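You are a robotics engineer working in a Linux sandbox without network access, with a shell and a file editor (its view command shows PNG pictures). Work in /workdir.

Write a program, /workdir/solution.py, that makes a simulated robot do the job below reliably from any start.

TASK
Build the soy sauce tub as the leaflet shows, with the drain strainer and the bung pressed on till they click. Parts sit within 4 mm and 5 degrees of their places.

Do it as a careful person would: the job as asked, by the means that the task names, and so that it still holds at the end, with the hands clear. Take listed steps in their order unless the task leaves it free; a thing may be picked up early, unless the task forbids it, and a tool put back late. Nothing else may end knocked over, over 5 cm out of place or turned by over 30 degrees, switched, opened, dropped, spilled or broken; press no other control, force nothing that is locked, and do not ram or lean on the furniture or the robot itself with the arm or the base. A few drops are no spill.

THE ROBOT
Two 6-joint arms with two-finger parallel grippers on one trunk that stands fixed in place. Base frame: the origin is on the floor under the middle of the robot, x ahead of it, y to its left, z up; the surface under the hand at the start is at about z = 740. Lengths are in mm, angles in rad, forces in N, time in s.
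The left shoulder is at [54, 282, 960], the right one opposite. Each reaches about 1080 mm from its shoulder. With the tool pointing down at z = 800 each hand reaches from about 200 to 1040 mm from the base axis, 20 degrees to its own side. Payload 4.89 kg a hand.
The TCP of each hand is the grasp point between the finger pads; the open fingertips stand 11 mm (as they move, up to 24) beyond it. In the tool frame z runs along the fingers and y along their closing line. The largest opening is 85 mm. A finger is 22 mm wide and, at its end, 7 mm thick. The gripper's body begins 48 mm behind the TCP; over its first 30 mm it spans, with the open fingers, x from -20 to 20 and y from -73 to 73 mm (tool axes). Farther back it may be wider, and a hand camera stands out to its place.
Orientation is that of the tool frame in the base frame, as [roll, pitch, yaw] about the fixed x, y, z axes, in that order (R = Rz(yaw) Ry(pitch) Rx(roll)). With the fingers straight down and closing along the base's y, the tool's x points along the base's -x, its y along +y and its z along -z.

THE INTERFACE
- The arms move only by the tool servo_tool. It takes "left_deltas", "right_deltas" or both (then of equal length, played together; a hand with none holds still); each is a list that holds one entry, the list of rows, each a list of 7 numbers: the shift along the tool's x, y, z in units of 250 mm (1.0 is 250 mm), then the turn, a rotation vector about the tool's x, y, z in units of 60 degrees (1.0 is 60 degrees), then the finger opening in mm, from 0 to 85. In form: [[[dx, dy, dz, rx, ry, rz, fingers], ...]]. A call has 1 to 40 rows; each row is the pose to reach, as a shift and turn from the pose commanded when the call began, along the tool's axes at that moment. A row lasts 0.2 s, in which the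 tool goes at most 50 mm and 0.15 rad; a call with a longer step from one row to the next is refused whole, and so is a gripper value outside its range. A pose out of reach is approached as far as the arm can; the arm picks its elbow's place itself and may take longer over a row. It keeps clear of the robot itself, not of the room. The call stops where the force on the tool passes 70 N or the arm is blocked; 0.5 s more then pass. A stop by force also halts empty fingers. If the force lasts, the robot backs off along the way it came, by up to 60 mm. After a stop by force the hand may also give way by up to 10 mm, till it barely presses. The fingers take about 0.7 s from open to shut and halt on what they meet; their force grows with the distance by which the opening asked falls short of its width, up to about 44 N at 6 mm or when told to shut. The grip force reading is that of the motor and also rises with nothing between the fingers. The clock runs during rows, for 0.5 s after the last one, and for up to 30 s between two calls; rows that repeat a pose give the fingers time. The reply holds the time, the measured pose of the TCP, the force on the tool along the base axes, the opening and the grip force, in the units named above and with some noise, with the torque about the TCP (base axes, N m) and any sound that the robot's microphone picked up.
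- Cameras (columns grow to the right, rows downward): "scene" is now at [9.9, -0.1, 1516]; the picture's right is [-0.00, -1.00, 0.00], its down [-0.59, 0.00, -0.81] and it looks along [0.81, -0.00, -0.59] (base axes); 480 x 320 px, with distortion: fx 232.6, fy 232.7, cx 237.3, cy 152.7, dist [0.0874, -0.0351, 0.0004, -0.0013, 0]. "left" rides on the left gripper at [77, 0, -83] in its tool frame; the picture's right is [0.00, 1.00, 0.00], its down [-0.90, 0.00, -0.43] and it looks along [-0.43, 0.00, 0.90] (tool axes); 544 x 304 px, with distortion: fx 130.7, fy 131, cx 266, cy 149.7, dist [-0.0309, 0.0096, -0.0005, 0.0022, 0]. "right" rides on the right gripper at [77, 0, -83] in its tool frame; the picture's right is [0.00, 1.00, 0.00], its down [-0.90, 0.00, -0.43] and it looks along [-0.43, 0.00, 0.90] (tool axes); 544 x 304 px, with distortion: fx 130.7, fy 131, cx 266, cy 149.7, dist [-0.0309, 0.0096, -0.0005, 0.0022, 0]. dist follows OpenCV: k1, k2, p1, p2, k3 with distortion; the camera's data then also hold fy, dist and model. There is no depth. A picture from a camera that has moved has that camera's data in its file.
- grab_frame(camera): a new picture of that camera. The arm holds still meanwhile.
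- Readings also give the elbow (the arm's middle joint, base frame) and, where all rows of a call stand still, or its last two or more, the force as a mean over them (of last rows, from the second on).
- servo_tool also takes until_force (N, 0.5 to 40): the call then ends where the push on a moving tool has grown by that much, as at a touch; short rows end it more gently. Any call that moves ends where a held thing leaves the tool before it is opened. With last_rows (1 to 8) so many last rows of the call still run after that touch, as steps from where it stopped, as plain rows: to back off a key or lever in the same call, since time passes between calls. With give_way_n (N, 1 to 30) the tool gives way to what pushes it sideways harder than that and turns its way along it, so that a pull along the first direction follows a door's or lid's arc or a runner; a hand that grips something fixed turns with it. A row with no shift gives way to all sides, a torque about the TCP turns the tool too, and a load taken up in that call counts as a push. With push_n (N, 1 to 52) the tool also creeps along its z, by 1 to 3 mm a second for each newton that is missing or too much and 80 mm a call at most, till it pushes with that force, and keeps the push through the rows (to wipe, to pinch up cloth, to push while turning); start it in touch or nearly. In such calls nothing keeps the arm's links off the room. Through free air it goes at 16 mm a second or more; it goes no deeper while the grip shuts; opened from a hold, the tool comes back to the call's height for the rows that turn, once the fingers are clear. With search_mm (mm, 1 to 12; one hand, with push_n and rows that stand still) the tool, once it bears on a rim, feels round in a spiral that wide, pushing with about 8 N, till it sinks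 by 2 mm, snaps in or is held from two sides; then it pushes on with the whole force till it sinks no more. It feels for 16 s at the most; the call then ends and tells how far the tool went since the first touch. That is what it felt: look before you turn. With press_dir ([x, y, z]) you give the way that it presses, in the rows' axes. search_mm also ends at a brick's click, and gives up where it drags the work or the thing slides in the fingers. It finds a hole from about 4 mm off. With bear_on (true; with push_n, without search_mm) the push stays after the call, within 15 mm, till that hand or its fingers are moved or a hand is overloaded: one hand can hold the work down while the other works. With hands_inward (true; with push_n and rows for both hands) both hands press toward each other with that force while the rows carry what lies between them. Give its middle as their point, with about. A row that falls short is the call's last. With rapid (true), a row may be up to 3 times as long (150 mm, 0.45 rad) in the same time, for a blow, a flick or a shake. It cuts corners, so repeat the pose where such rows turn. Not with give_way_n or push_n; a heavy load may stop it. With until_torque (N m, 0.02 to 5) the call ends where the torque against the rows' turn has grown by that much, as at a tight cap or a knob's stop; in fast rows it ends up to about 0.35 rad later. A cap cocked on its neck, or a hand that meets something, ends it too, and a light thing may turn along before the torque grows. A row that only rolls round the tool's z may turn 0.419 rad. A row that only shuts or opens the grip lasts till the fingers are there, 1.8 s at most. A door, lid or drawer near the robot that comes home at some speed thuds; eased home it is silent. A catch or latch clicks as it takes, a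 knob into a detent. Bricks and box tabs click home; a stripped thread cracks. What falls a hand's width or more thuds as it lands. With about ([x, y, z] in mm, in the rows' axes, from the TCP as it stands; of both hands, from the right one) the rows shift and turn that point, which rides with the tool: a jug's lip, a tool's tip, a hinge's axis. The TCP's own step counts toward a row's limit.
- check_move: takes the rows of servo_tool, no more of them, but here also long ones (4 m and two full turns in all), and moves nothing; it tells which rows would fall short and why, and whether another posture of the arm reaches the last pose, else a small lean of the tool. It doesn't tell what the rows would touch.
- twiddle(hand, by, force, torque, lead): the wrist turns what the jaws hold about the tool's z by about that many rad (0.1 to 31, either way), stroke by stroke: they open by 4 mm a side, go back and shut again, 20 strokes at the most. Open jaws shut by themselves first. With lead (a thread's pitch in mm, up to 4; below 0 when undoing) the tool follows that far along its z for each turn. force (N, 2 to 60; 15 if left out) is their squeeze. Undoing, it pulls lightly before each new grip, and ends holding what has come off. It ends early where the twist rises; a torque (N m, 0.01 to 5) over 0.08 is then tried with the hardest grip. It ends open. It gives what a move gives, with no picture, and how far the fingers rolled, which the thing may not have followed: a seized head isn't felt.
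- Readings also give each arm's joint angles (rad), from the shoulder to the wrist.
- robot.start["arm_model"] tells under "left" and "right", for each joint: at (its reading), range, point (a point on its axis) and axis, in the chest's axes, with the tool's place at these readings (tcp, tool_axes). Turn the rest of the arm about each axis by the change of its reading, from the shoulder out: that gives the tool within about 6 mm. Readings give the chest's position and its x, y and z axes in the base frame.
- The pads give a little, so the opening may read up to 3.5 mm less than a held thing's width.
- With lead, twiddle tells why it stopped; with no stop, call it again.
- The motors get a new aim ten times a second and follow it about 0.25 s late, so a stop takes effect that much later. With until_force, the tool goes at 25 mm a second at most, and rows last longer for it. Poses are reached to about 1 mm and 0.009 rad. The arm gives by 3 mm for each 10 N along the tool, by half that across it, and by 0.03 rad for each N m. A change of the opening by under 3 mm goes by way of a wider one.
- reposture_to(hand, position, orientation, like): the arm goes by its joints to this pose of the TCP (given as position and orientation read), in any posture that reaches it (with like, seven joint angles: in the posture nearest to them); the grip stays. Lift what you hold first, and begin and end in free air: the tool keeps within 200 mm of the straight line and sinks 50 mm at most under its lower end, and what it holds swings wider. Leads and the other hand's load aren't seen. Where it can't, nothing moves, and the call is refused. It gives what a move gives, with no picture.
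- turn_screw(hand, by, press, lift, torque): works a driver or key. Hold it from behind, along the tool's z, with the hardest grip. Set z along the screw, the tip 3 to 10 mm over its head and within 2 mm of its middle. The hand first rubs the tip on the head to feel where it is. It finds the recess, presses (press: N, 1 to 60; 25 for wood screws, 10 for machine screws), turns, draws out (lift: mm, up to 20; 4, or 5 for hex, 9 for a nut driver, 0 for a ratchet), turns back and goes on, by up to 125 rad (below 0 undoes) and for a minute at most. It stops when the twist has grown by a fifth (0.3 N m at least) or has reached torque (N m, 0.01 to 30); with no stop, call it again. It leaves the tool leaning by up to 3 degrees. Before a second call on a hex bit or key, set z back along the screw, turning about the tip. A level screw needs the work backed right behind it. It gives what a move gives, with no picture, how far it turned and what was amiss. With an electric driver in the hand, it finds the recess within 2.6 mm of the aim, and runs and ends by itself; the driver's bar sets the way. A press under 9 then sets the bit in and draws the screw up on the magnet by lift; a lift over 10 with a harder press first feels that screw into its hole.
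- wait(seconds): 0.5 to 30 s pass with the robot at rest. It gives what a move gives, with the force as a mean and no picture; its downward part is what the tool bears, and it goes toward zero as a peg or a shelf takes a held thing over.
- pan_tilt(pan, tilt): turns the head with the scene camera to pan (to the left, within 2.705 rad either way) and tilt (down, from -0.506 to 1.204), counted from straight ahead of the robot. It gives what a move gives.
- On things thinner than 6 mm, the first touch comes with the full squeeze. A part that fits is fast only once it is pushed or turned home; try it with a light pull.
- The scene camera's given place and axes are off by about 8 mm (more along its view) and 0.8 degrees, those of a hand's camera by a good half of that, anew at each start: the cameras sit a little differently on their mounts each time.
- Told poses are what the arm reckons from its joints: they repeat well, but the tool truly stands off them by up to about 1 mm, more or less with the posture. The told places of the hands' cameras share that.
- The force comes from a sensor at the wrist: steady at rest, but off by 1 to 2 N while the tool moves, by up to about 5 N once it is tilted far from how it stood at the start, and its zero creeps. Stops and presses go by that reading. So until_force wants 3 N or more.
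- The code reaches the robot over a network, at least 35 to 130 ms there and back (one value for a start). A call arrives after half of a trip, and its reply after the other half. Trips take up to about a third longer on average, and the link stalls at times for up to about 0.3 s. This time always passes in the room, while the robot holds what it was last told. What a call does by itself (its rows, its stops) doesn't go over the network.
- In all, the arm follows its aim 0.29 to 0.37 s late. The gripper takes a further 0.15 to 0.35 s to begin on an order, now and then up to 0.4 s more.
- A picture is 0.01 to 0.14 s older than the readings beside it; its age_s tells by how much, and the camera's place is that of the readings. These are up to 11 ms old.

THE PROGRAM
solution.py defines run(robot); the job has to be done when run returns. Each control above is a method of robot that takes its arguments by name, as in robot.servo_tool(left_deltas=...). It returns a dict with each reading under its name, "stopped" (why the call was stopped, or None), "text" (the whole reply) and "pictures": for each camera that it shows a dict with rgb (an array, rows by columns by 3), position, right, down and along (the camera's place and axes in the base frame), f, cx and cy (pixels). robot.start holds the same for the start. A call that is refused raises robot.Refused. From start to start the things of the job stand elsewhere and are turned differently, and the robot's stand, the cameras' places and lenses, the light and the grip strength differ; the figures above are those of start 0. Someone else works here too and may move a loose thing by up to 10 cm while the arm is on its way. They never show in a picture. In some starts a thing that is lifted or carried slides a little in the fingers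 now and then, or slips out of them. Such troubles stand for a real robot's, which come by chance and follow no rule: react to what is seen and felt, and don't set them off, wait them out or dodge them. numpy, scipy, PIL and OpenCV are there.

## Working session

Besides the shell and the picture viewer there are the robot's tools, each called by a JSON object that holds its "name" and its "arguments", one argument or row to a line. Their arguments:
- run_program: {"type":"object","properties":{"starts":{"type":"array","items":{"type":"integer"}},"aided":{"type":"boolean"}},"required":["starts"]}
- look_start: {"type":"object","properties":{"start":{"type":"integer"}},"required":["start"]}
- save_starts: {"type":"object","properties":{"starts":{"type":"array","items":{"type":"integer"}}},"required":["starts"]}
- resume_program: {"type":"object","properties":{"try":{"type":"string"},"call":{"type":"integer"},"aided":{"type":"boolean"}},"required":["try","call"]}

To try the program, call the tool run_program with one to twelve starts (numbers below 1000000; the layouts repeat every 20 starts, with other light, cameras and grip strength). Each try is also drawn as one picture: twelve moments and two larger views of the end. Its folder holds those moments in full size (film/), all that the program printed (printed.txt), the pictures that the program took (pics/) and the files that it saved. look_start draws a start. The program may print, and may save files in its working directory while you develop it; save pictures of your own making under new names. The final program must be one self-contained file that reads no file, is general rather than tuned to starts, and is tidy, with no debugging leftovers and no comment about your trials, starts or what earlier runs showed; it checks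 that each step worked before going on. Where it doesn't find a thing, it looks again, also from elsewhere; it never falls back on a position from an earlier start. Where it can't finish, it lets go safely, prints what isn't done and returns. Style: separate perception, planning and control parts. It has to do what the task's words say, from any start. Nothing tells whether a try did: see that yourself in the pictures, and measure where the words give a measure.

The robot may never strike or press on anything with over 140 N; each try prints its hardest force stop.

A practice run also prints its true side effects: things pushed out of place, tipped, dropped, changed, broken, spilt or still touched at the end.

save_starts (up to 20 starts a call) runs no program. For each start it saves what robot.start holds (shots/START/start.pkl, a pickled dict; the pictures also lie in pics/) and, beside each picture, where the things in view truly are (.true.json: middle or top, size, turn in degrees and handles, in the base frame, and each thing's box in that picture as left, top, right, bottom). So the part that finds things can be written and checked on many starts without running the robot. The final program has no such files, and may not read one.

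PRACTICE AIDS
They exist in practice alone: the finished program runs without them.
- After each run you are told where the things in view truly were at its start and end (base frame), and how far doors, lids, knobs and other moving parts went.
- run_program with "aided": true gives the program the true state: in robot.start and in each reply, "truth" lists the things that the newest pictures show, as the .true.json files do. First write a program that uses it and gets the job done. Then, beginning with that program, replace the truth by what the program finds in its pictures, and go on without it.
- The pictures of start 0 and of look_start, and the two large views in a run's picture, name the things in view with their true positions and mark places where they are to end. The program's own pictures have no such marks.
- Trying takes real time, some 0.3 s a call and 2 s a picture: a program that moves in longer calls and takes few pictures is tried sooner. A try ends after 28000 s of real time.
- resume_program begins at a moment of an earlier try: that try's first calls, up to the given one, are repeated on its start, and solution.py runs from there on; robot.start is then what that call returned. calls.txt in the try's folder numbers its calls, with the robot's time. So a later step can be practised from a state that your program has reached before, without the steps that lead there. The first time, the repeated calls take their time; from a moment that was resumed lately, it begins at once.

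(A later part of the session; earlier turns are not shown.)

```bash
cd /workdir && sed -n 361,691p src/c_see.py
```

```text
class Clues:
    """What one picture shows of a missing part, beyond what the known things account for.

    Its layers are pictures without distortion: the depth of the known things, the odds that a pixel shows the
    part and not them, and the edges, as complex numbers with twice the edge's direction as their angle.
    """

    def __init__(self, view, colour, things):
        self.size = np.array(view.rgb.shape[1::-1])
        pixels = np.dstack(np.meshgrid(*map(np.arange, self.size)))
        self.rays = np.dstack([(pixels - view.middle) / view.focal, np.ones(self.size[::-1])]).astype(np.float32)
        self.to_camera, self.eye = inverse(view.pose), view.pose[:3, 3]
        self.lens = np.c_[np.diag(view.focal), view.middle + 0.5].astype(np.float32)
        rgb = cv2.remap(view.rgb, view.pixels(self.rays).astype(np.float32), None, cv2.INTER_LINEAR, borderValue=np.nan)
        self.depths = np.where(np.isnan(rgb[..., 0]), 0, 3000).astype(np.float32)
        rgb = np.nan_to_num(rgb)
        for block in view.gripper:
            self.depths[self._draw(block, view.tool)] = 0
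        colours, indices = [colour, TEAL], np.uint8(self._draw(TABLE_TOP, np.eye(4)))
        indices[self._draw(LEAFLET_SPACE, np.eye(4))] = 0
        for thing in things:
            for count, block in enumerate(thing.kind.shape.blocks):
                shade = DARK_WOOD if thing.kind.colour is PINE and count else thing.kind.colour
                colours += [shade] * (shade not in colours)
                indices[self._draw(block, thing.pose)] = colours.index(shade)
        known = np.max([view.likeness(rgb, shade) * cv2.dilate(np.uint8(indices == index), np.ones((5, 5)))
                        for index, shade in enumerate(colours)], 0)
        odds = (0.1 + view.likeness(rgb, colour)) / (0.1 + np.maximum(known, 0.2))
        self.odds = cv2.GaussianBlur(np.log(odds), None, 0.7)
        slope = (cv2.Sobel(rgb, -1, 1, 0) + 1j * cv2.Sobel(rgb, -1, 0, 1)) / 8 / (rgb + 0.15)
        edges = -np.sum(slope ** 2, -1) / (np.sum(np.abs(slope) ** 2, -1) + 0.06 ** 2)
        self.edges = ndimage.gaussian_filter(edges, 0.8)

    def _draw(self, block, pose):
        """Puts the block into the depths; gives the pixels where it is in front."""
        step, front = self.to_camera @ pose, np.zeros(self.depths.shape, bool)
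        corners = apply(step, np.vstack([block.low, block.high]))
        pixels = (corners / np.maximum(corners[:, 2:], 1e-3)) @ self.lens.T
        low, high = np.clip([pixels.min(0), pixels.max(0) + 1], 0, self.size).astype(int)
        window = np.s_[low[1]:high[1], low[0]:high[0]]
        normals = block.normals @ step[:3, :3].T
        rates = np.tensordot(np.float32(normals), self.rays[window], (1, 2)) + np.float32(1e-9)
        cross = np.float32(block.offsets + normals @ step[:3, 3])[:, None, None] / rates
        enter, leave = np.where(rates < 0, cross, 0).max(0), np.where(rates > 0, cross, 3000).min(0)
        front[window] = (enter < leave) & (enter < self.depths[window])
        self.depths[window] = np.where(front[window], enter, self.depths[window])
        return front

    def locate(self, points):
        """For points in the camera's frame: their pixels, as complex numbers and as an index, and which show."""
        depth = np.maximum(points[..., 2], 1)
        x, y = (points[..., k] / depth * self.lens[k, k] + self.lens[k, 2] for k in (0, 1))
        column, row = np.clip(x, 0, self.size[0] - 1), np.clip(y, 0, self.size[1] - 1)
        index = row.astype(np.int32) * int(self.size[0]) + column.astype(np.int32)
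        return x + 1j * y, index, (column == x) & (row == y) & (depth > 20) & (depth < self.depths.take(index) + 3)

    def colour_odds(self, poses, points):
        """The odds at the points of a body in each of the poses, 0 where they don't show, and which show."""
        _, index, seen = self.locate(apply_all(np.float32(self.to_camera @ poses), np.float32(points)))
        return self.odds.take(index) * seen, seen

    def edge_match(self, poses, shape, chosen):
        """For each of the poses: how well the chosen edge points of the shape lie on edges, and how many show."""
        steps, points = np.float32(self.to_camera @ poses), np.float32(shape.points[chosen])
        pixels, index, seen = self.locate(apply_all(steps, points))
        along = self.locate(apply_all(steps, points + np.float32(shape.tangents[chosen])))[0] - pixels
        eyes = -np.einsum("nij,ni->nj", steps[:, :3, :3], steps[:, :3, 3])
        seen &= np.any([eyes @ normals.T > np.sum(normals * points, 1)
                        for normals in (shape.first[chosen], shape.second[chosen])], 0)
        match = (self.edges.take(index) * np.conj(along) ** 2).real / (np.abs(along) ** 2 + 1e-3)
        return np.sum(match * seen, 1), np.sum(seen, 1)


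class Hunt:
    """The search for a part that may lie in any way."""

    def __init__(self, kind, views, bench):
        self.kind, self.views, self.room, self.solids = kind, views, bench.room(), bench.solids()
        self.clues = [Clues(view, kind.colour, bench.things) for view in views]
        self.random = np.random.default_rng(len(views))
        self.body, self.skin = scattered(kind.core, 20), scattered(kind.skin, 60)
        self.edge_points = self.random.permutation(np.flatnonzero(~kind.shape.smooth))[:90]

    def odds(self, poses, points):
        odds, seen = np.sum([clue.colour_odds(poses, points) for clue in self.clues], 0)
        return (odds - 0.3) / (seen + 1)

    def gaps(self, poses):
        """How high the part would float in these poses."""
        return self.room.spare(apply_all(poses, self.skin), -2).min(1)

    def scores(self, poses):
        match, seen = np.sum([clue.edge_match(poses, self.kind.shape, self.edge_points) for clue in self.clues], 0)
        gaps = self.gaps(poses)
        return (self.odds(poses, self.body).mean(1) + 2 * match / (seen + 30)
                - np.clip(np.maximum(gaps - 5, -3 - gaps) / 40, 0, 1))

    def settled(self, poses, share):
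        some = self.random.random(len(poses)) < share
        poses[some, 2, 3] -= self.gaps(poses[some])
        return poses

    def draw(self, area, count):
        """Random poses, most of them about level, in which the part covers a spot that has its colour."""
        random = self.random
        spots = np.mgrid[area[0]:area[1]:4, area[2]:area[3]:4, :1].reshape(3, -1).T.astype(float)
        spots[:, 2] = -self.room.spare(spots, -2)
        spots = np.vstack([spots + (0, 0, height) for height in (5, 14, 28, 50, 80)
                           if height < self.kind.shape.radius + 15])
        weights = np.exp(5 * self.odds(np.eye(4)[None], spots)[0])
        turns = (Rotation.from_rotvec(random.normal(0, (1, 1, 0), (count, 3)) * random.choice((0, 0.25, 1), (count, 1)))
                 * Rotation.from_rotvec(random.normal(0, (0, 0, 10), (count, 3)))
                 * Rotation.create_group("O")[random.integers(24, size=count)])
        poses = np.tile(np.eye(4), (count, 1, 1))
        poses[:, :3, :3] = turns.as_matrix()
        poses[:, :3, 3] = (random.choice(spots, count, p=weights / weights.sum())
                           - turns.apply(random.choice(self.body, count)))
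        return self.settled(poses, 0.8)

    def climb(self, poses):
        """Lets ever fewer of the poses try ever smaller random steps; gives the last ones, best first."""
        scores, middle = self.scores(poses), self.kind.middle
        radius = np.linalg.norm(self.skin - middle, axis=1).max()
        for keep, step in zip((2000, 1200, 700, 400, 250, 150, 100, 80, 60), (8, 8, 6, 5, 4, 3, 2, 1.5, 1)):
            order = np.argsort(-scores)[:keep]
            poses, scores = poses[order], scores[order]
            for _ in range(max(4, 3000 // keep)):
                sizes = step * self.random.normal(0, 1, (keep, 6)) * (self.random.random((keep, 6)) < 0.5)
                moved = poses.copy()
                moved[:, :3, :3] = Rotation.from_rotvec(sizes[:, 3:] / radius).as_matrix() @ poses[:, :3, :3]
                moved[:, :3, 3] += sizes[:, :3] + (poses - moved)[:, :3, :3] @ middle
                tried = self.scores(self.settled(moved, 0.4))
                poses[tried > scores], scores = moved[tried > scores], np.maximum(scores, tried)
        return poses[np.argsort(-scores)]

    def best(self, area):
        """The best fit within the area, of the likeliest poses and of those that look much like them."""
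        kind, poses, guesses = self.kind, self.draw(area, 40000), []
        for pose in self.climb(poses[np.argsort(-self.odds(poses, self.body).mean(1))[:4000]]):
            if len(guesses) < 3 * len(kind.flips) and not any(kind.is_alike(pose, guess, 6, 20) for guess in guesses):
                guesses += [pose @ flip for flip in kind.flips]
        fits = [fit_shape(kind.shape, nearest_views(self.views, middle, 4), pose, (3, 3, 3, 6, 6, 6), (3, 2, 1.5, 1.5),
                          self.solids, shift(*middle)) for pose in guesses for middle in [apply(pose, kind.middle)]]
        scores = self.scores(np.array([fit.pose for fit in fits]))
        merits = scores / 2 + [fit.support for fit in fits]
        self.log = [(merits[k], scores[k], fits[k].support, fits[k].pose) for k in np.argsort(-merits)]
        best = np.argmax(merits)
        return Fit(fits[best].pose, fits[best].support * np.clip(scores[best] / 0.7, 0, 1))


class Bench:
    """What is known of the things on the table."""

    AREA = (580, 990, -640, 520)
    SURE = 0.5

    def __init__(self):
        self.things, self.missed = [], []

    def the(self, kind):
        return next((thing for thing in self.things if thing.kind is kind), None)

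    def loose(self, kind):
        return [thing for thing in self.things if thing.kind is kind and thing.step is None]

    def missing(self):
        return [kind for kind, count in PARTS.items() if sum(thing.kind is kind for thing in self.things) < count]

    def solids(self, without=None):
        return [(thing.kind.shape, thing.pose) for thing in self.things if thing is not without]

    def room(self, without=None):
        return Room(self.solids(without))

    def wary_room(self):
        """The room with space for a stray part on and beside all that is known."""
        room = Room(self.solids(), TRAY + 50)
        room.heights = cv2.dilate(room.heights, np.ones((81, 81), np.uint8)) + 60
        return room

    def put(self, kind, pose):
        """Notes the tub or a tray at that pose, with all that it carries."""
        fixture = self.the(kind)
        if fixture is None:
            self.things.append(Thing(kind, pose))
            return
        for thing in self.things:
            if thing.on is kind:
                thing.pose = pose @ inverse(fixture.pose) @ thing.pose
        fixture.pose = pose

    def check(self, kind, views):
        """Refines the pose of the tub or a tray as these pictures' arm reckons it; tells whether they show it."""
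        fixture = self.the(kind)
        level = upright(*fixture.pose[:2, 3], TABLE, heading(fixture.pose))
        for spread, reaches in (((2, 2, 1, 0.2, 0.2, 0.8), (3, 2, 1.5)), ((8, 8, 1, 0.2, 0.2, 3), (8, 5, 3, 1.5))):
            fit = fit_shape(kind.shape, views, level, spread, reaches, self.solids(fixture))
            note(kind.name[:3], fit.support, difference(level, fit.pose))
            if fit.support >= self.SURE:
                self.put(kind, fit.pose)
                return True
        return False

    def find_tub(self, views):
        """The best fit of the tub bottom, with room for the errors of a camera that isn't calibrated."""
        fits = [fit_shape(TUB.shape, nearest_views(views, pose[:3, 3], 1), pose, (20, 20, 20, 2, 2, 8), (6, 3, 1.5))
                for _, pose in propose(TUB.shape, TUB.colour, shift(z=TABLE), 360, views, self.AREA, 3)]
        best = best_of(fits)
        return Fit(face_front(nearest_views(views, best.pose[:3, 3], 1), best.pose).pose, best.support)

    def find_tray(self, kind, views):
        """The best fit of a tray that faces the robot. The stave tray's edges are taken to be hidden by a full rack."""
        fits, others = [], self.solids()
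        for _, found in propose(BOARD, PINE, shift(z=TABLE), 180, views, self.AREA, 5):
            pose = upright(*found[:3, 3], wrapped(heading(found), 180))
            if all(np.linalg.norm(thing.middle - pose[:3, 3]) > 250 for thing in self.things if thing.kind in TRAYS):
                staves = [(STAVE.shape, place) for place in rack_places(pose) if kind is STAVE_TRAY]
                fits.append(fit_shape(kind.shape, nearest_views(views, pose[:3, 3] + (0, 0, 300), 4, False), pose,
                                      (5, 5, 1, 0, 0, 2), (4, 2.5, 1.5), others + staves))
        note("tray", np.array([fit.support for fit in fits]) * 100)
        return best_of(fits)

    def follow(self, kind, views):
        """Finds the tub or a tray anew, as far as the pictures show it: it may have been moved."""
        fixture, fits = self.the(kind), []
        near = nearest_views(views, fixture.middle, 4, within=380)
        if not near:
            return
        shape, symmetry, yaw = (TUB.shape, 360, heading(fixture.pose)) if kind is TUB else (BOARD, 180, 0)
        found = propose(shape, kind.colour, shift(z=TABLE), symmetry, near, around(fixture.pose[:2, 3], 120), 4)
        for _, pose in [(0, fixture.pose)] + found:
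            pose = upright(*pose[:2, 3], TABLE, yaw + wrapped(heading(pose) - yaw, 180))
            load = [(thing.kind.shape, pose @ inverse(fixture.pose) @ thing.pose if thing.on is kind else thing.pose)
                    for thing in self.things if thing is not fixture]
            fits.append(fit_shape(kind.shape, near, pose, (4, 4, 1, 0, 0, 2), (4, 2.5, 1.5), load))
        fits[0].support += 0.05
        note("follow", kind.name, np.array([fit.support for fit in fits]) * 100, difference(fixture.pose, best_of(fits).pose))
        if best_of(fits).support > 0.6:
            self.put(kind, best_of(fits).pose)

    def review(self, views):
        """Forgets the loose parts that the pictures don't bear out, and gives them back."""
        gone = []
        for thing in [thing for kind in PARTS for thing in self.loose(kind)]:
            fit = self.refit(thing, nearest_views(views, thing.middle, 3, within=330))
            if fit.count > 40 and (fit.support < 0.4 or not thing.kind.is_alike(thing.pose, fit.pose, 5, 6)):
                note("gone", thing.kind.name, thing.middle, fit.support, fit.count, difference(thing.pose, fit.pose))
                gone.append(thing)
        self.things = [thing for thing in self.things if thing not in gone]
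        return gone

    def refit(self, thing, views):
        """Fits a loose part near where it was last seen."""
        askew = not thing.stands
        return examine(thing.kind, thing.pose, views, self.solids(thing),
                       (2, 2, 0.3, askew, askew, 0 if thing.racked else 2), 0.45)

    def sits(self, thing, views, tolerance=4, bar=0.45):
        """Whether the pictures show a part on the place where it has been put, with a support above the bar.
        For one that another part goes into, notes where in its play it sits."""
        play = {SPIGOT: (2, 0.5, 0.5, 1, 1, 1), LID: (2, 2, 1, 1, 1, 4), BUNG: (2, 2, 1, 1, 1, 0)}
        fit = fit_shape(thing.kind.shape, views, thing.pose, play.get(thing.kind, np.ones(6)), (3, 3, 2, 1.5),
                        self.solids(thing))
        note("after", thing.kind.name, fit.support, fit.count, difference(thing.pose, fit.pose))
        if fit.support < bar or not thing.kind.is_alike(thing.pose, fit.pose, tolerance, tolerance):
            return False
        if thing.kind in (SPIGOT, LID):
            thing.pose = thing.pose @ shift(*difference(thing.pose, fit.pose)[:2])
        return True

    def stock_rack(self, views):
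        """Adds the staves that the pictures show at the evenly spaced places in the grooves."""
        staves = [Thing(STAVE, pose, STAVE_TRAY) for pose in rack_places(self.the(STAVE_TRAY).pose)
                  if not any(clash(STAVE, pose, STAVE.shape, stave.pose) for stave in self.loose(STAVE))]
        self.things += staves
        for stave in staves:
            fit = examine(STAVE, stave.pose, nearest_views(views, stave.middle, 4), self.solids(stave),
                          (0.5, 2, 0.5, 0, 0, 0))
            note("rack", fit.support, difference(stave.pose, fit.pose))
            if fit.support < 0.4:
                self.things.remove(stave)
            elif abs(difference(stave.pose, fit.pose)[1]) > 3:
                stave.pose = fit.pose

    def find(self, kind, views):
        """The best fit of a part that stands as it is laid out, on a tray or the table, and isn't known yet."""
        solids, room, merits = self.solids(), self.room(), {Fit(None, 0.0): 0.0}
        for rest in (raised(kind.laid_out, TRAY), raised(kind.laid_out, TABLE)):
            for score, pose in propose(kind.shape, kind.colour, rest, kind.symmetry, views, self.AREA, 6):
                near = nearest_views(views, apply(pose, kind.middle), 6)
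                if (colour_match(kind, pose, near, solids) > 0.3
                        and not any(clash(kind, raised(pose, 2), *solid) for solid in solids)):
                    fit = examine(kind, pose, near[:3], solids)
                    if room.bears(apply(fit.pose, kind.skin)):
                        merits[fit] = fit.support + score / 4
        return max(merits, key=merits.get)

    def identify(self, kind, views, area, hints):
        """The best fit of a missing part, however it lies. hints are poses in which it may well be; they and an
        upright pose are preferred where they fit about as well. It counts for less where a pick came to nothing."""
        free = Hunt(kind, views, self).best(area)
        if kind in HOOPS and tilt(free.pose) > 90:
            free.pose = free.pose @ shift(z=2 * kind.middle[2]) @ turn(x=180)
        if tilt(free.pose) < 20:
            level = upright(*apply(free.pose, kind.middle), heading(free.pose)) @ shift(*-kind.middle)
            hints = hints + [raised(level, -self.room().spare(apply(level, kind.skin), -2).min())]
        fits = [examine(kind, pose, nearest_views(views, apply(pose, kind.middle), 4), self.solids(),
                        (2, 2, 0.5, 0, 0, 2)) for pose in hints]
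        hinted = best_of(fit for fit in fits if fit.count > 40)
        note("identify", kind.name, "free", free.support, apply(free.pose, kind.middle), tilt(free.pose), "hints", np.array([fit.support for fit in fits]) * 100)
        best = hinted if hinted.support > max(free.support - 0.06, 0) else free
        middle = apply(best.pose, kind.middle)
        best.support *= 0.9 ** sum(thing.kind is kind and np.linalg.norm(thing.middle - middle) < 12
                                   for thing in self.missed)
        return best

    def add(self, kind, pose):
        """Notes a loose part, and the tray that it lies on. A stave that stands in a groove is in line with it."""
        thing = Thing(kind, pose)
        for tray in map(self.the, TRAYS):
            local = inverse(tray.pose) @ pose
            if np.all(np.abs(apply(local, kind.middle)[:2]) < (165, 145)):
                thing.on = tray.kind
            for groove in GROOVES:
                place = upright(groove, local[1, 3], GROOVE_TOP, 180 * round(heading(local) / 180))
                if kind is STAVE and thing.on is tray.kind is STAVE_TRAY and kind.is_alike(local, place, 4, 6):
                    thing.pose = tray.pose @ place
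        self.things.append(thing)
        return thing
```

```bash
cd /workdir && cat src/f_job.py
```

```text
# ======================================================================================================
# The job
# ======================================================================================================

class Lost(Exception):
    """Something is not as it was thought to be: what, the point round which to look, and the part in doubt, if any."""


class Job:
    VIEWS = {"right": ((700, -350), (870, -350), (740, -40)), "left": ((700, 300), (870, 330), (870, 150), (700, 130))}
    MORE_VIEWS = ((620, -200), (780, -520), (920, -200), (620, 0), (780, 240), (620, 420), (920, 440), (940, 60))
    TCP = np.zeros(3)
    # A carry counts as one effort, and as three where the part has to be put back.
    MOST_EFFORT, MOST_EFFORT_IN_ALL = 9, 45

    def __init__(self, robot):
        self.sounds, self.bench = [], Bench()
        self.arms = [Arm(robot, side, self.sounds) for side in ("right", "left")]
        self.parked, self.doubted, self.efforts = set(), set(), collections.Counter()

    # Getting about ------------------------------------------------------------------------------------

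    def travel(self, arm, goal, room, skin=None, rest=1):
        """Takes the arm to the goal on a free way, more slowly with a load; tells whether it got there."""
        step = 48 if skin is None else 32
        skin = hand_skin(round(arm.opening)) if skin is None else skin
        way = plan_route(arm.reach, room, arm.aim, goal, skin)
        if way is None:
            note("NO WAY", arm.aim[:3, 3], goal[:3, 3])
            return False
        self.parked.discard(arm)
        sabotage(self, arm, way, step)
        return arm.move(*way, step=step, rest=rest) and (not rest or np.linalg.norm(difference(goal, arm.pose)) < 5)

    def park(self, arm, room):
        aside = shift(500, 480 * arm.reach.sign, 1020) @ turn(y=180)
        if arm not in self.parked and self.travel(arm, aside, room, rest=0):
            self.parked.add(arm)

    def make_way(self, arm, room):
        for other in self.arms:
            if other is not arm:
                self.park(other, room)

    def look_at(self, arm, room, point, distance=250, **how):
        """A picture of the point, in a list; the list is empty where the arm can't get a view of it."""
        pose = plan_look(arm.reach, room, hand_skin(85), np.array(point, float), distance, **how)
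        if pose is None:
            return []
        self.make_way(arm, room)
        arm.opening = 85
        return [arm.look()] if self.travel(arm, pose, room) else []

    def arm_near(self, point):
        return self.arms[int(point[1] > 0)]

    # Finding things -----------------------------------------------------------------------------------

    def survey(self):
        """Finds the tub, calibrates both cameras on it and finds the trays and the parts."""
        high, views = Room([], TRAY + 130), []
        for arm in self.arms:
            for point in self.VIEWS[arm.side]:
                views += self.look_at(arm, high, (*point, TRAY))
            if self.bench.the(TUB) is None:
                self.locate(TUB, views[-1:], high)
            views += self.calibrate(arm, high)
        for kind in TRAYS:
            self.locate(kind, views, high)
        for point in self.MORE_VIEWS:
            self.bench.stock_rack(views)
            for kind in self.bench.missing():
                fit = self.bench.find(kind, views)
                note("found", kind.name, fit.support)
                if fit.support >= Bench.SURE:
                    self.bench.add(kind, fit.pose)
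            if not self.bench.missing():
                return
            views += self.look_at(self.arm_near(point), high, (*point, TRAY))
        self.take_stock(self.bench.the(TUB).middle)

    def locate(self, kind, views, room):
        """Finds the tub or a tray in these pictures, or else in new ones."""
        for point in ((760, -120), (760, 80), (900, -120), (900, 80), (780, -330), (780, 260), None):
            fit = self.bench.find_tub(views[-1:]) if kind is TUB else self.bench.find_tray(kind, views)
            note("located", kind.name, fit.support)
            if fit.support >= Bench.SURE:
                return self.bench.put(kind, fit.pose)
            if point:
                views = views + self.look_at(self.arm_near(point), room, (*point, TRAY))
        raise Stuck(f"the {kind.name} is nowhere to be seen")

    def calibrate(self, arm, room):
        for _ in range(3):
            tub, views = self.bench.the(TUB).pose, []
            top = apply(tub, (0, 0, DRUM_TOP))
            for roll, lean in ((0, 40), (-80, 15), (0, 15), (80, 15)):
                views += self.look_at(arm, room, top, 90, roll=roll, lean=lean, origin=self.TCP)
            if len(views) > 2:
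                fit = calibrate(views, tub)
                note("calibrated", fit.support, arm.camera.mount_error, fit.pose[:3, 3], heading(fit.pose))
                front = face_front(views, fit.pose)
                if fit.support > 0.8 and front.support > 0.6:
                    self.bench.put(TUB, front.pose)
                    return views
            arm.camera = Camera()
            self.locate(TUB, self.look_at(arm, room, tub[:3, 3]), room)
        raise Stuck(f"the {arm.side} camera can't be calibrated on the tub bottom")

    def take_stock(self, near, suspect=None):
        """Looks round the point, then over the whole table, till every part is accounted for."""
        bench, views, gone = self.bench, [], []
        x, y = np.clip(near[:2], (700, -520), (900, 400))
        rounds = [(self.arm_near(near), around((x, y), 250),
                   [(x + dx, y + dy) for dx, dy in ((0, 0), (-110, -80), (-110, 80), (40, 90), (40, -90))])]
        for arm in sorted(self.arms, key=lambda arm: arm is self.arm_near(near)):
            points = [point for point in self.MORE_VIEWS if self.arm_near(point) is arm]
            rounds.append((arm, around((790, 290 * arm.reach.sign), 350), [*self.VIEWS[arm.side], *points]))
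        self.arms[0].wait(2)
        for (arm, area, points), bar in zip(rounds, (0.6, 0.55, 0.5)):
            room = bench.wary_room()
            fresh = [view for point in points for view in self.look_at(arm, room, (*point, TRAY), 240)]
            views += fresh
            for kind in (TUB, *TRAYS):
                bench.follow(kind, fresh)
            if suspect in bench.things:
                bench.things.remove(suspect)
                gone.append(suspect)
            gone += bench.review(fresh)
            while views and any(self.search(kind, views, area, gone, bar) for kind in bench.missing()):
                pass
            if not bench.missing():
                return
            note("MISSING", [kind.name for kind in bench.missing()])

    def search(self, kind, views, area, gone, bar):
        """Takes a close look at the likeliest places of a missing part; tells whether it was found with a support
        above the bar. It may still be where one of those that are gone was, or have dropped into its seat. A stave
        is set in anew even then, since the gap between two others looks much like one."""
        bench, step = self.bench, self.to_do()[0]
        seats = [step.base(bench) @ step.places[0]] if step.kind is kind else []
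        hints = seats + [thing.pose for thing in gone if thing.kind is kind
                         and not any(clash(kind, thing.pose, kind.shape, other.pose) for other in bench.loose(kind))]
        for _ in range(2):
            guess = bench.identify(kind, views, area, hints)
            if guess.support < 0.35:
                break
            middle, close = apply(guess.pose, kind.middle), []
            room = Room(bench.solids() + [(kind.shape, raised(guess.pose, 15))], TRAY + 30)
            for roll, lean in ((0, 30), (-100, 10), (100, 10)):
                close += self.look_at(self.arm_near(middle), room, middle, 55 + kind.shape.radius / 3,
                                      roll=roll, lean=lean, origin=self.TCP)
            fit = bench.identify(kind, close + nearest_views(views, middle, 2), around(middle, 50),
                                 hints + [guess.pose])
            views += close
            note("searched", kind.name, fit.support, apply(fit.pose, kind.middle), tilt(fit.pose), heading(fit.pose), len(close))
            if fit.support > bar:
                thing = bench.add(kind, fit.pose)
                seated = any(kind.is_alike(fit.pose, seat, 3.5, 3.5) for seat in seats)
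                if seated and self.has_clicked(step) and kind is not STAVE:
                    thing.on, thing.step = step.fixture, step
                return True
        return False

    # Handling one part --------------------------------------------------------------------------------

    def aim_at(self, carry):
        """Takes the hand over the part and sees from there whether it still lies as it did. The strainer has to
        fit better than the others, since its steel takes on the colour of the tray."""
        arm, thing, room = carry.arm, carry.thing, self.bench.room()
        self.make_way(arm, room)
        arm.opening = carry.grip.opening
        if not self.travel(arm, carry.hover(), room):
            arm.failed_picks.append(thing.pose @ carry.tool)
            raise Lost(f"The hand can't get over the {thing.kind.name}", arm.pose[:3, 3])
        fit = self.bench.refit(thing, [arm.look()])
        off = difference(thing.pose, fit.pose)
        note("before pick", fit.support, fit.count, off)
        if fit.support < (0.5 if thing.kind is STRAINER else 0.4):
            raise self.miss(carry, f"The {thing.kind.name} isn't seen where it was")
        thing.pose = thing.pose @ shift(off[0]) if thing.racked and abs(off[1]) < 4 else fit.pose

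    def pick(self, carry):
        """Grips the part and lifts it a little, unless it is held back."""
        arm, thing, grip = carry.arm, carry.thing, carry.grip
        pick = thing.pose @ carry.tool
        if arm.move(raised(pick, carry.hover()[2, 3] - pick[2, 3] - 12), pick, step=10, rest=1, until_force=8):
            arm.set_fingers(0)
            note("gripped", arm.gap, arm.pose[:3, 3] - pick[:3, 3], arm.force)
            if grip.least < arm.gap < grip.width + 3.5:
                carry.tool = carry.tool @ nudge(difference(pick, arm.pose) * (1, 0, 1, 0, 1, 0))
                free = arm.move(raised(arm.aim, 19), step=5, rest=1, until_force=4)
                note("lifted", free, arm.pose[2, 3] - pick[2, 3], arm.force)
                self.check_hold(carry)
                if free:
                    return
                arm.move(raised(arm.aim, pick[2, 3] - arm.pose[2, 3]), step=5, rest=1, until_force=8)
            arm.set_fingers(grip.opening)
        note("PICK FAILED", arm.pose[:3, 3] - pick[:3, 3], arm.force)
        arm.move(raised(arm.aim, carry.hover()[2, 3] - pick[2, 3]), step=15)
        raise self.miss(carry, f"The {thing.kind.name} couldn't be picked up")

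    def miss(self, carry, what):
        """Notes a pick that came to nothing, so that another grip or another place is preferred next time."""
        carry.arm.failed_picks.append(carry.thing.pose @ carry.tool)
        self.bench.missed.append(carry.thing)
        return Lost(what, carry.thing.middle, carry.thing)

    def check_hold(self, carry):
        arm, thing = carry.arm, carry.thing
        if arm.gap < min(0.4 * carry.grip.width, carry.grip.least) or "left the tool" in (arm.reply["stopped"] or ""):
            thing.pose = arm.pose @ inverse(carry.tool)
            note("DROPPED", thing.pose[:3, 3], extra(arm))
            self.bench.things.remove(thing)
            raise Lost(f"The {thing.kind.name} slipped out of the hand", thing.middle)

    def measure(self, carry):
        """Sees how the part sits in the hand and where its seat is; tells whether the seat was seen. Of an upright
        strainer or key, the grip tells more than the picture does."""
        arm, thing, step = carry.arm, carry.thing, carry.step
        view, thing.pose, thing.on = arm.look(), arm.pose @ inverse(carry.tool), None
        if not (carry.stood and thing.kind in (STRAINER, KEY)):
            fit = examine_held(thing.kind, thing.pose, view, self.bench.solids(thing), 1 if carry.stood else 3)
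            if fit.support >= Bench.SURE:
                thing.pose, carry.tool = fit.pose, inverse(fit.pose) @ arm.pose
        return step.on is None or self.bench.check(step.fixture, [view])

    def bring(self, carry):
        """Carries the part to its entry and sets it straight there; tells whether it got there."""
        arrived = self.travel(carry.arm, carry.stations(self.bench)[0], self.bench.room(carry.thing), carry.skin())
        self.check_hold(carry)
        for _ in range(3):
            if not (arrived and self.measure(carry)):
                return False
            entry = carry.stations(self.bench)[0]
            if np.abs(difference(carry.arm.aim, entry)).max() < 5:
                break
            carry.arm.move(entry, step=10, rest=1, until_force=6)
            self.check_hold(carry)
        return True

    def has_clicked(self, step):
        """Whether the part was heard to click home and not to come off since, if it is one that clicks."""
        return not step.clicks or [sound for sound in self.sounds if sound in ("snap", "pop")][-1:] == ["snap"]

    def is_in(self, step, short):
        return short <= step.slack and self.has_clicked(step)

    def push(self, carry, end, way):
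        """Pushes till the part goes no farther; gives how far it is short of its place."""
        arm, step = carry.arm, carry.step
        short = (end[:3, 3] - arm.pose[:3, 3]) @ way
        for count, force in enumerate(step.forces + step.forces[-1:]):
            arm.move(shift(*way * (short + step.beyond)) @ arm.aim, step=4, rest=1, until_force=force)
            self.check_hold(carry)
            before, short = short, (end[:3, 3] - arm.pose[:3, 3]) @ way
            note("push", force, short, arm.pose[:3, 3] - end[:3, 3], arm.force)
            on_rim, at_rest = count and short > step.depth - 2, count and before - short < 0.4
            if on_rim or (short < 0.7 or at_rest) and self.has_clicked(step):
                break
        return short

    def seat(self, carry):
        """Pushes the part into its seat, feeling round where it meets the rim; tells whether it is in."""
        arm, step = carry.arm, carry.step
        for width in (4, 6, 8, 8):
            (_, mouth, end), way = carry.stations(self.bench), step.base(self.bench)[:3, :3] @ step.way
            arm.move(mouth, step=8, rest=1, until_force=6)
            note("mouth", width, arm.pose[:3, 3] - mouth[:3, 3], arm.force)
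            self.check_hold(carry)
            short = self.push(carry, end, way)
            if step.kind is STAVE and step.on and short > 0.6 * step.depth:
                # It stands on the rim, which tells how far it has slid in the fingers.
                carry.tool, end = raised(carry.tool, short - step.depth), raised(end, short - step.depth)
            if step.feel and not self.is_in(step, short):
                arm.send([arm.aim] * 2, push_n=step.feel, search_mm=width, press_dir=(way @ arm.aim[:3, :3]).tolist())
                note("SEARCH", arm.pose[:3, 3] - end[:3, 3], arm.force, extra(arm))
                short = self.push(carry, end, way)
            if self.is_in(step, short):
                return True
            arm.move(shift(*way * min(short - step.depth - 9, -5)) @ arm.aim, step=8, rest=1)
            self.check_hold(carry)
            self.measure(carry)
        return False

    def let_go(self, carry):
        arm, thing = carry.arm, carry.thing
        thing.pose = arm.pose @ inverse(carry.tool)
        arm.set_fingers(carry.grip.release)
        arm.move(carry.hover(), step=15, rest=1)

    def put_back(self, carry, pose):
        """Returns the part to where it lay, or else sets it down on what is below it."""
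        carry.step, carry.place = Step("its old place", carry.thing.kind, None, [pose], 14, (5,), feel=3), pose
        returned = self.bring(carry) and self.seat(carry)
        if not returned:
            carry.arm.set_down()
        self.let_go(carry)
        if returned:
            self.bench.things.remove(carry.thing)
            self.bench.add(carry.thing.kind, pose)

    def feels_seated(self, arm, stave):
        """Presses on a stave's top with the shut fingers; tells whether it is as high as that of a seated one.
        Where the hand can't get there, the stave has the benefit of the doubt."""
        room, opening = self.bench.room(), arm.opening
        touch, arm.opening = plan_touch(arm, room, stave), 0
        if touch is None or not self.travel(arm, raised(touch, 15), room, rest=0):
            note("NO TOUCH")
            arm.opening = opening
            return True
        arm.move(raised(touch, -9), step=5, rest=1, until_force=6)
        height, arm.opening = arm.pose[2, 3] - touch[2, 3], opening
        note("touch", height, arm.force, arm.gap)
        arm.move(raised(arm.aim, 15 - min(height, 0)), step=15)
        return -4 < height < 3

    def confirm(self, carry):
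        """Sees whether the part sits on its place, with the hand off it. One that was laid on the table may
        have rolled or tipped, and is looked for anew."""
        thing, step = carry.thing, carry.step
        if step.on is None:
            raise Lost(f"The {thing.kind.name} is laid down for a better grip", thing.middle, thing)
        views = [carry.arm.look()]
        self.bench.check(step.fixture, views)
        thing.pose, thing.on = step.base(self.bench) @ carry.place, step.fixture
        note_truth(carry.arm, thing, self.bench.the(TUB).pose)
        sits = self.bench.sits(thing, views) and self.has_clicked(step)
        if sits and thing.kind is STAVE and step.on is TUB:
            sits = self.feels_seated(carry.arm, thing)
        if not sits:
            raise Lost(f"The {thing.kind.name} doesn't sit on its place", thing.middle, thing)
        thing.step = step if step in LEAFLET else None

    def carry_out(self, carry):
        thing, step = carry.thing, carry.step
        note("==", step.name, carry.arm.side, thing.pose[:2, 3], 180 - tilt(carry.tool), carry.grip.width, carry.arm.reply["time_s"])
        self.sounds.clear()
        self.aim_at(carry)
        origin = thing.pose
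        self.pick(carry)
        if not (self.bring(carry) and self.seat(carry)):
            seat = carry.stations(self.bench)[2][:3, 3]
            note("PUT BACK")
            carry.arm.failed_picks.append(origin @ carry.tool)
            self.efforts[step] += 2
            self.put_back(carry, origin)
            raise Lost(f"The {thing.kind.name} didn't go in and is put back", seat)
        self.let_go(carry)
        self.confirm(carry)

    # The whole ----------------------------------------------------------------------------------------

    def to_do(self):
        return [step for step in LEAFLET if not any(thing.step is step for thing in self.bench.things)]

    def advance(self):
        """Does the next step of the leaflet, or brings a fallen part nearer to it."""
        step, *later = self.to_do()
        self.efforts[step] += 1
        if self.efforts[step] > self.MOST_EFFORT or sum(self.efforts.values()) > self.MOST_EFFORT_IN_ALL:
            raise Stuck("too much went wrong")
        for looked_again in (False, True):
            carry = plan_step(self.arms, self.bench, step, [other for other in later if other.kind is step.kind])
            if carry:
                return self.carry_out(carry)
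            note("NO PLAN", step.name)
            if not looked_again:
                thing = next(iter(self.bench.loose(step.kind)), None)
                self.take_stock((thing or self.bench.the(TUB)).middle, thing)
                if self.to_do()[:1] != [step]:
                    return None
        raise Stuck(f"no hand can bring the {step.kind.name} to its place" if self.bench.loose(step.kind)
                    else f"the {step.kind.name} is nowhere to be seen")

    def inspect(self):
        """Looks the finished tub over, in case a part that shows from outside has been knocked off its place."""
        bench, arm = self.bench, self.arm_near(self.bench.the(TUB).middle)
        for kinds in ((BUNG, LID, NARROW_HOOP), (KEY, SPIGOT, DISH, BROAD_HOOP)):
            views = self.look_at(arm, bench.room(), bench.the(kinds[0]).middle, 50, lean=30, origin=self.TCP)
            bench.check(TUB, views)
            for thing in map(bench.the, kinds):
                if thing.kind not in self.doubted and not bench.sits(thing, views, 7, 0.38):
                    thing.step = None
                    self.doubted.add(thing.kind)
                    raise Lost(f"The {thing.kind.name} seems to have left its place", thing.middle, thing)

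    def build(self):
        """Does the leaflet's steps in their order, and takes stock whenever something is amiss."""
        while True:
            checkpoint(self)
            try:
                if not self.to_do():
                    return self.inspect()
                self.advance()
            except Lost as lost:
                print(f"{lost.args[0]}; looking again.")
                self.take_stock(*lost.args[1:])

    def withdraw(self):
        """Sets down whatever a hand still holds and takes both hands out of the way."""
        for arm in self.arms:
            if arm.opening == 0 and arm.gap > 1:
                arm.set_down()
                arm.set_fingers(min(arm.gap + 12, 85))
            self.park(arm, self.bench.room() if not self.to_do() else self.bench.wary_room())

    def run(self):
        """Builds the tub. Whatever stops that, the hands let go safely."""
        try:
            if not restore(self):
                self.survey()
            self.build()
            print("The tub is built.")
        except Exception as trouble:
            undone = ", ".join(step.name for step in self.to_do()) or "the last check"
            print(f"Stopped: {trouble}. Not done: {undone}.")
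        self.withdraw()
```

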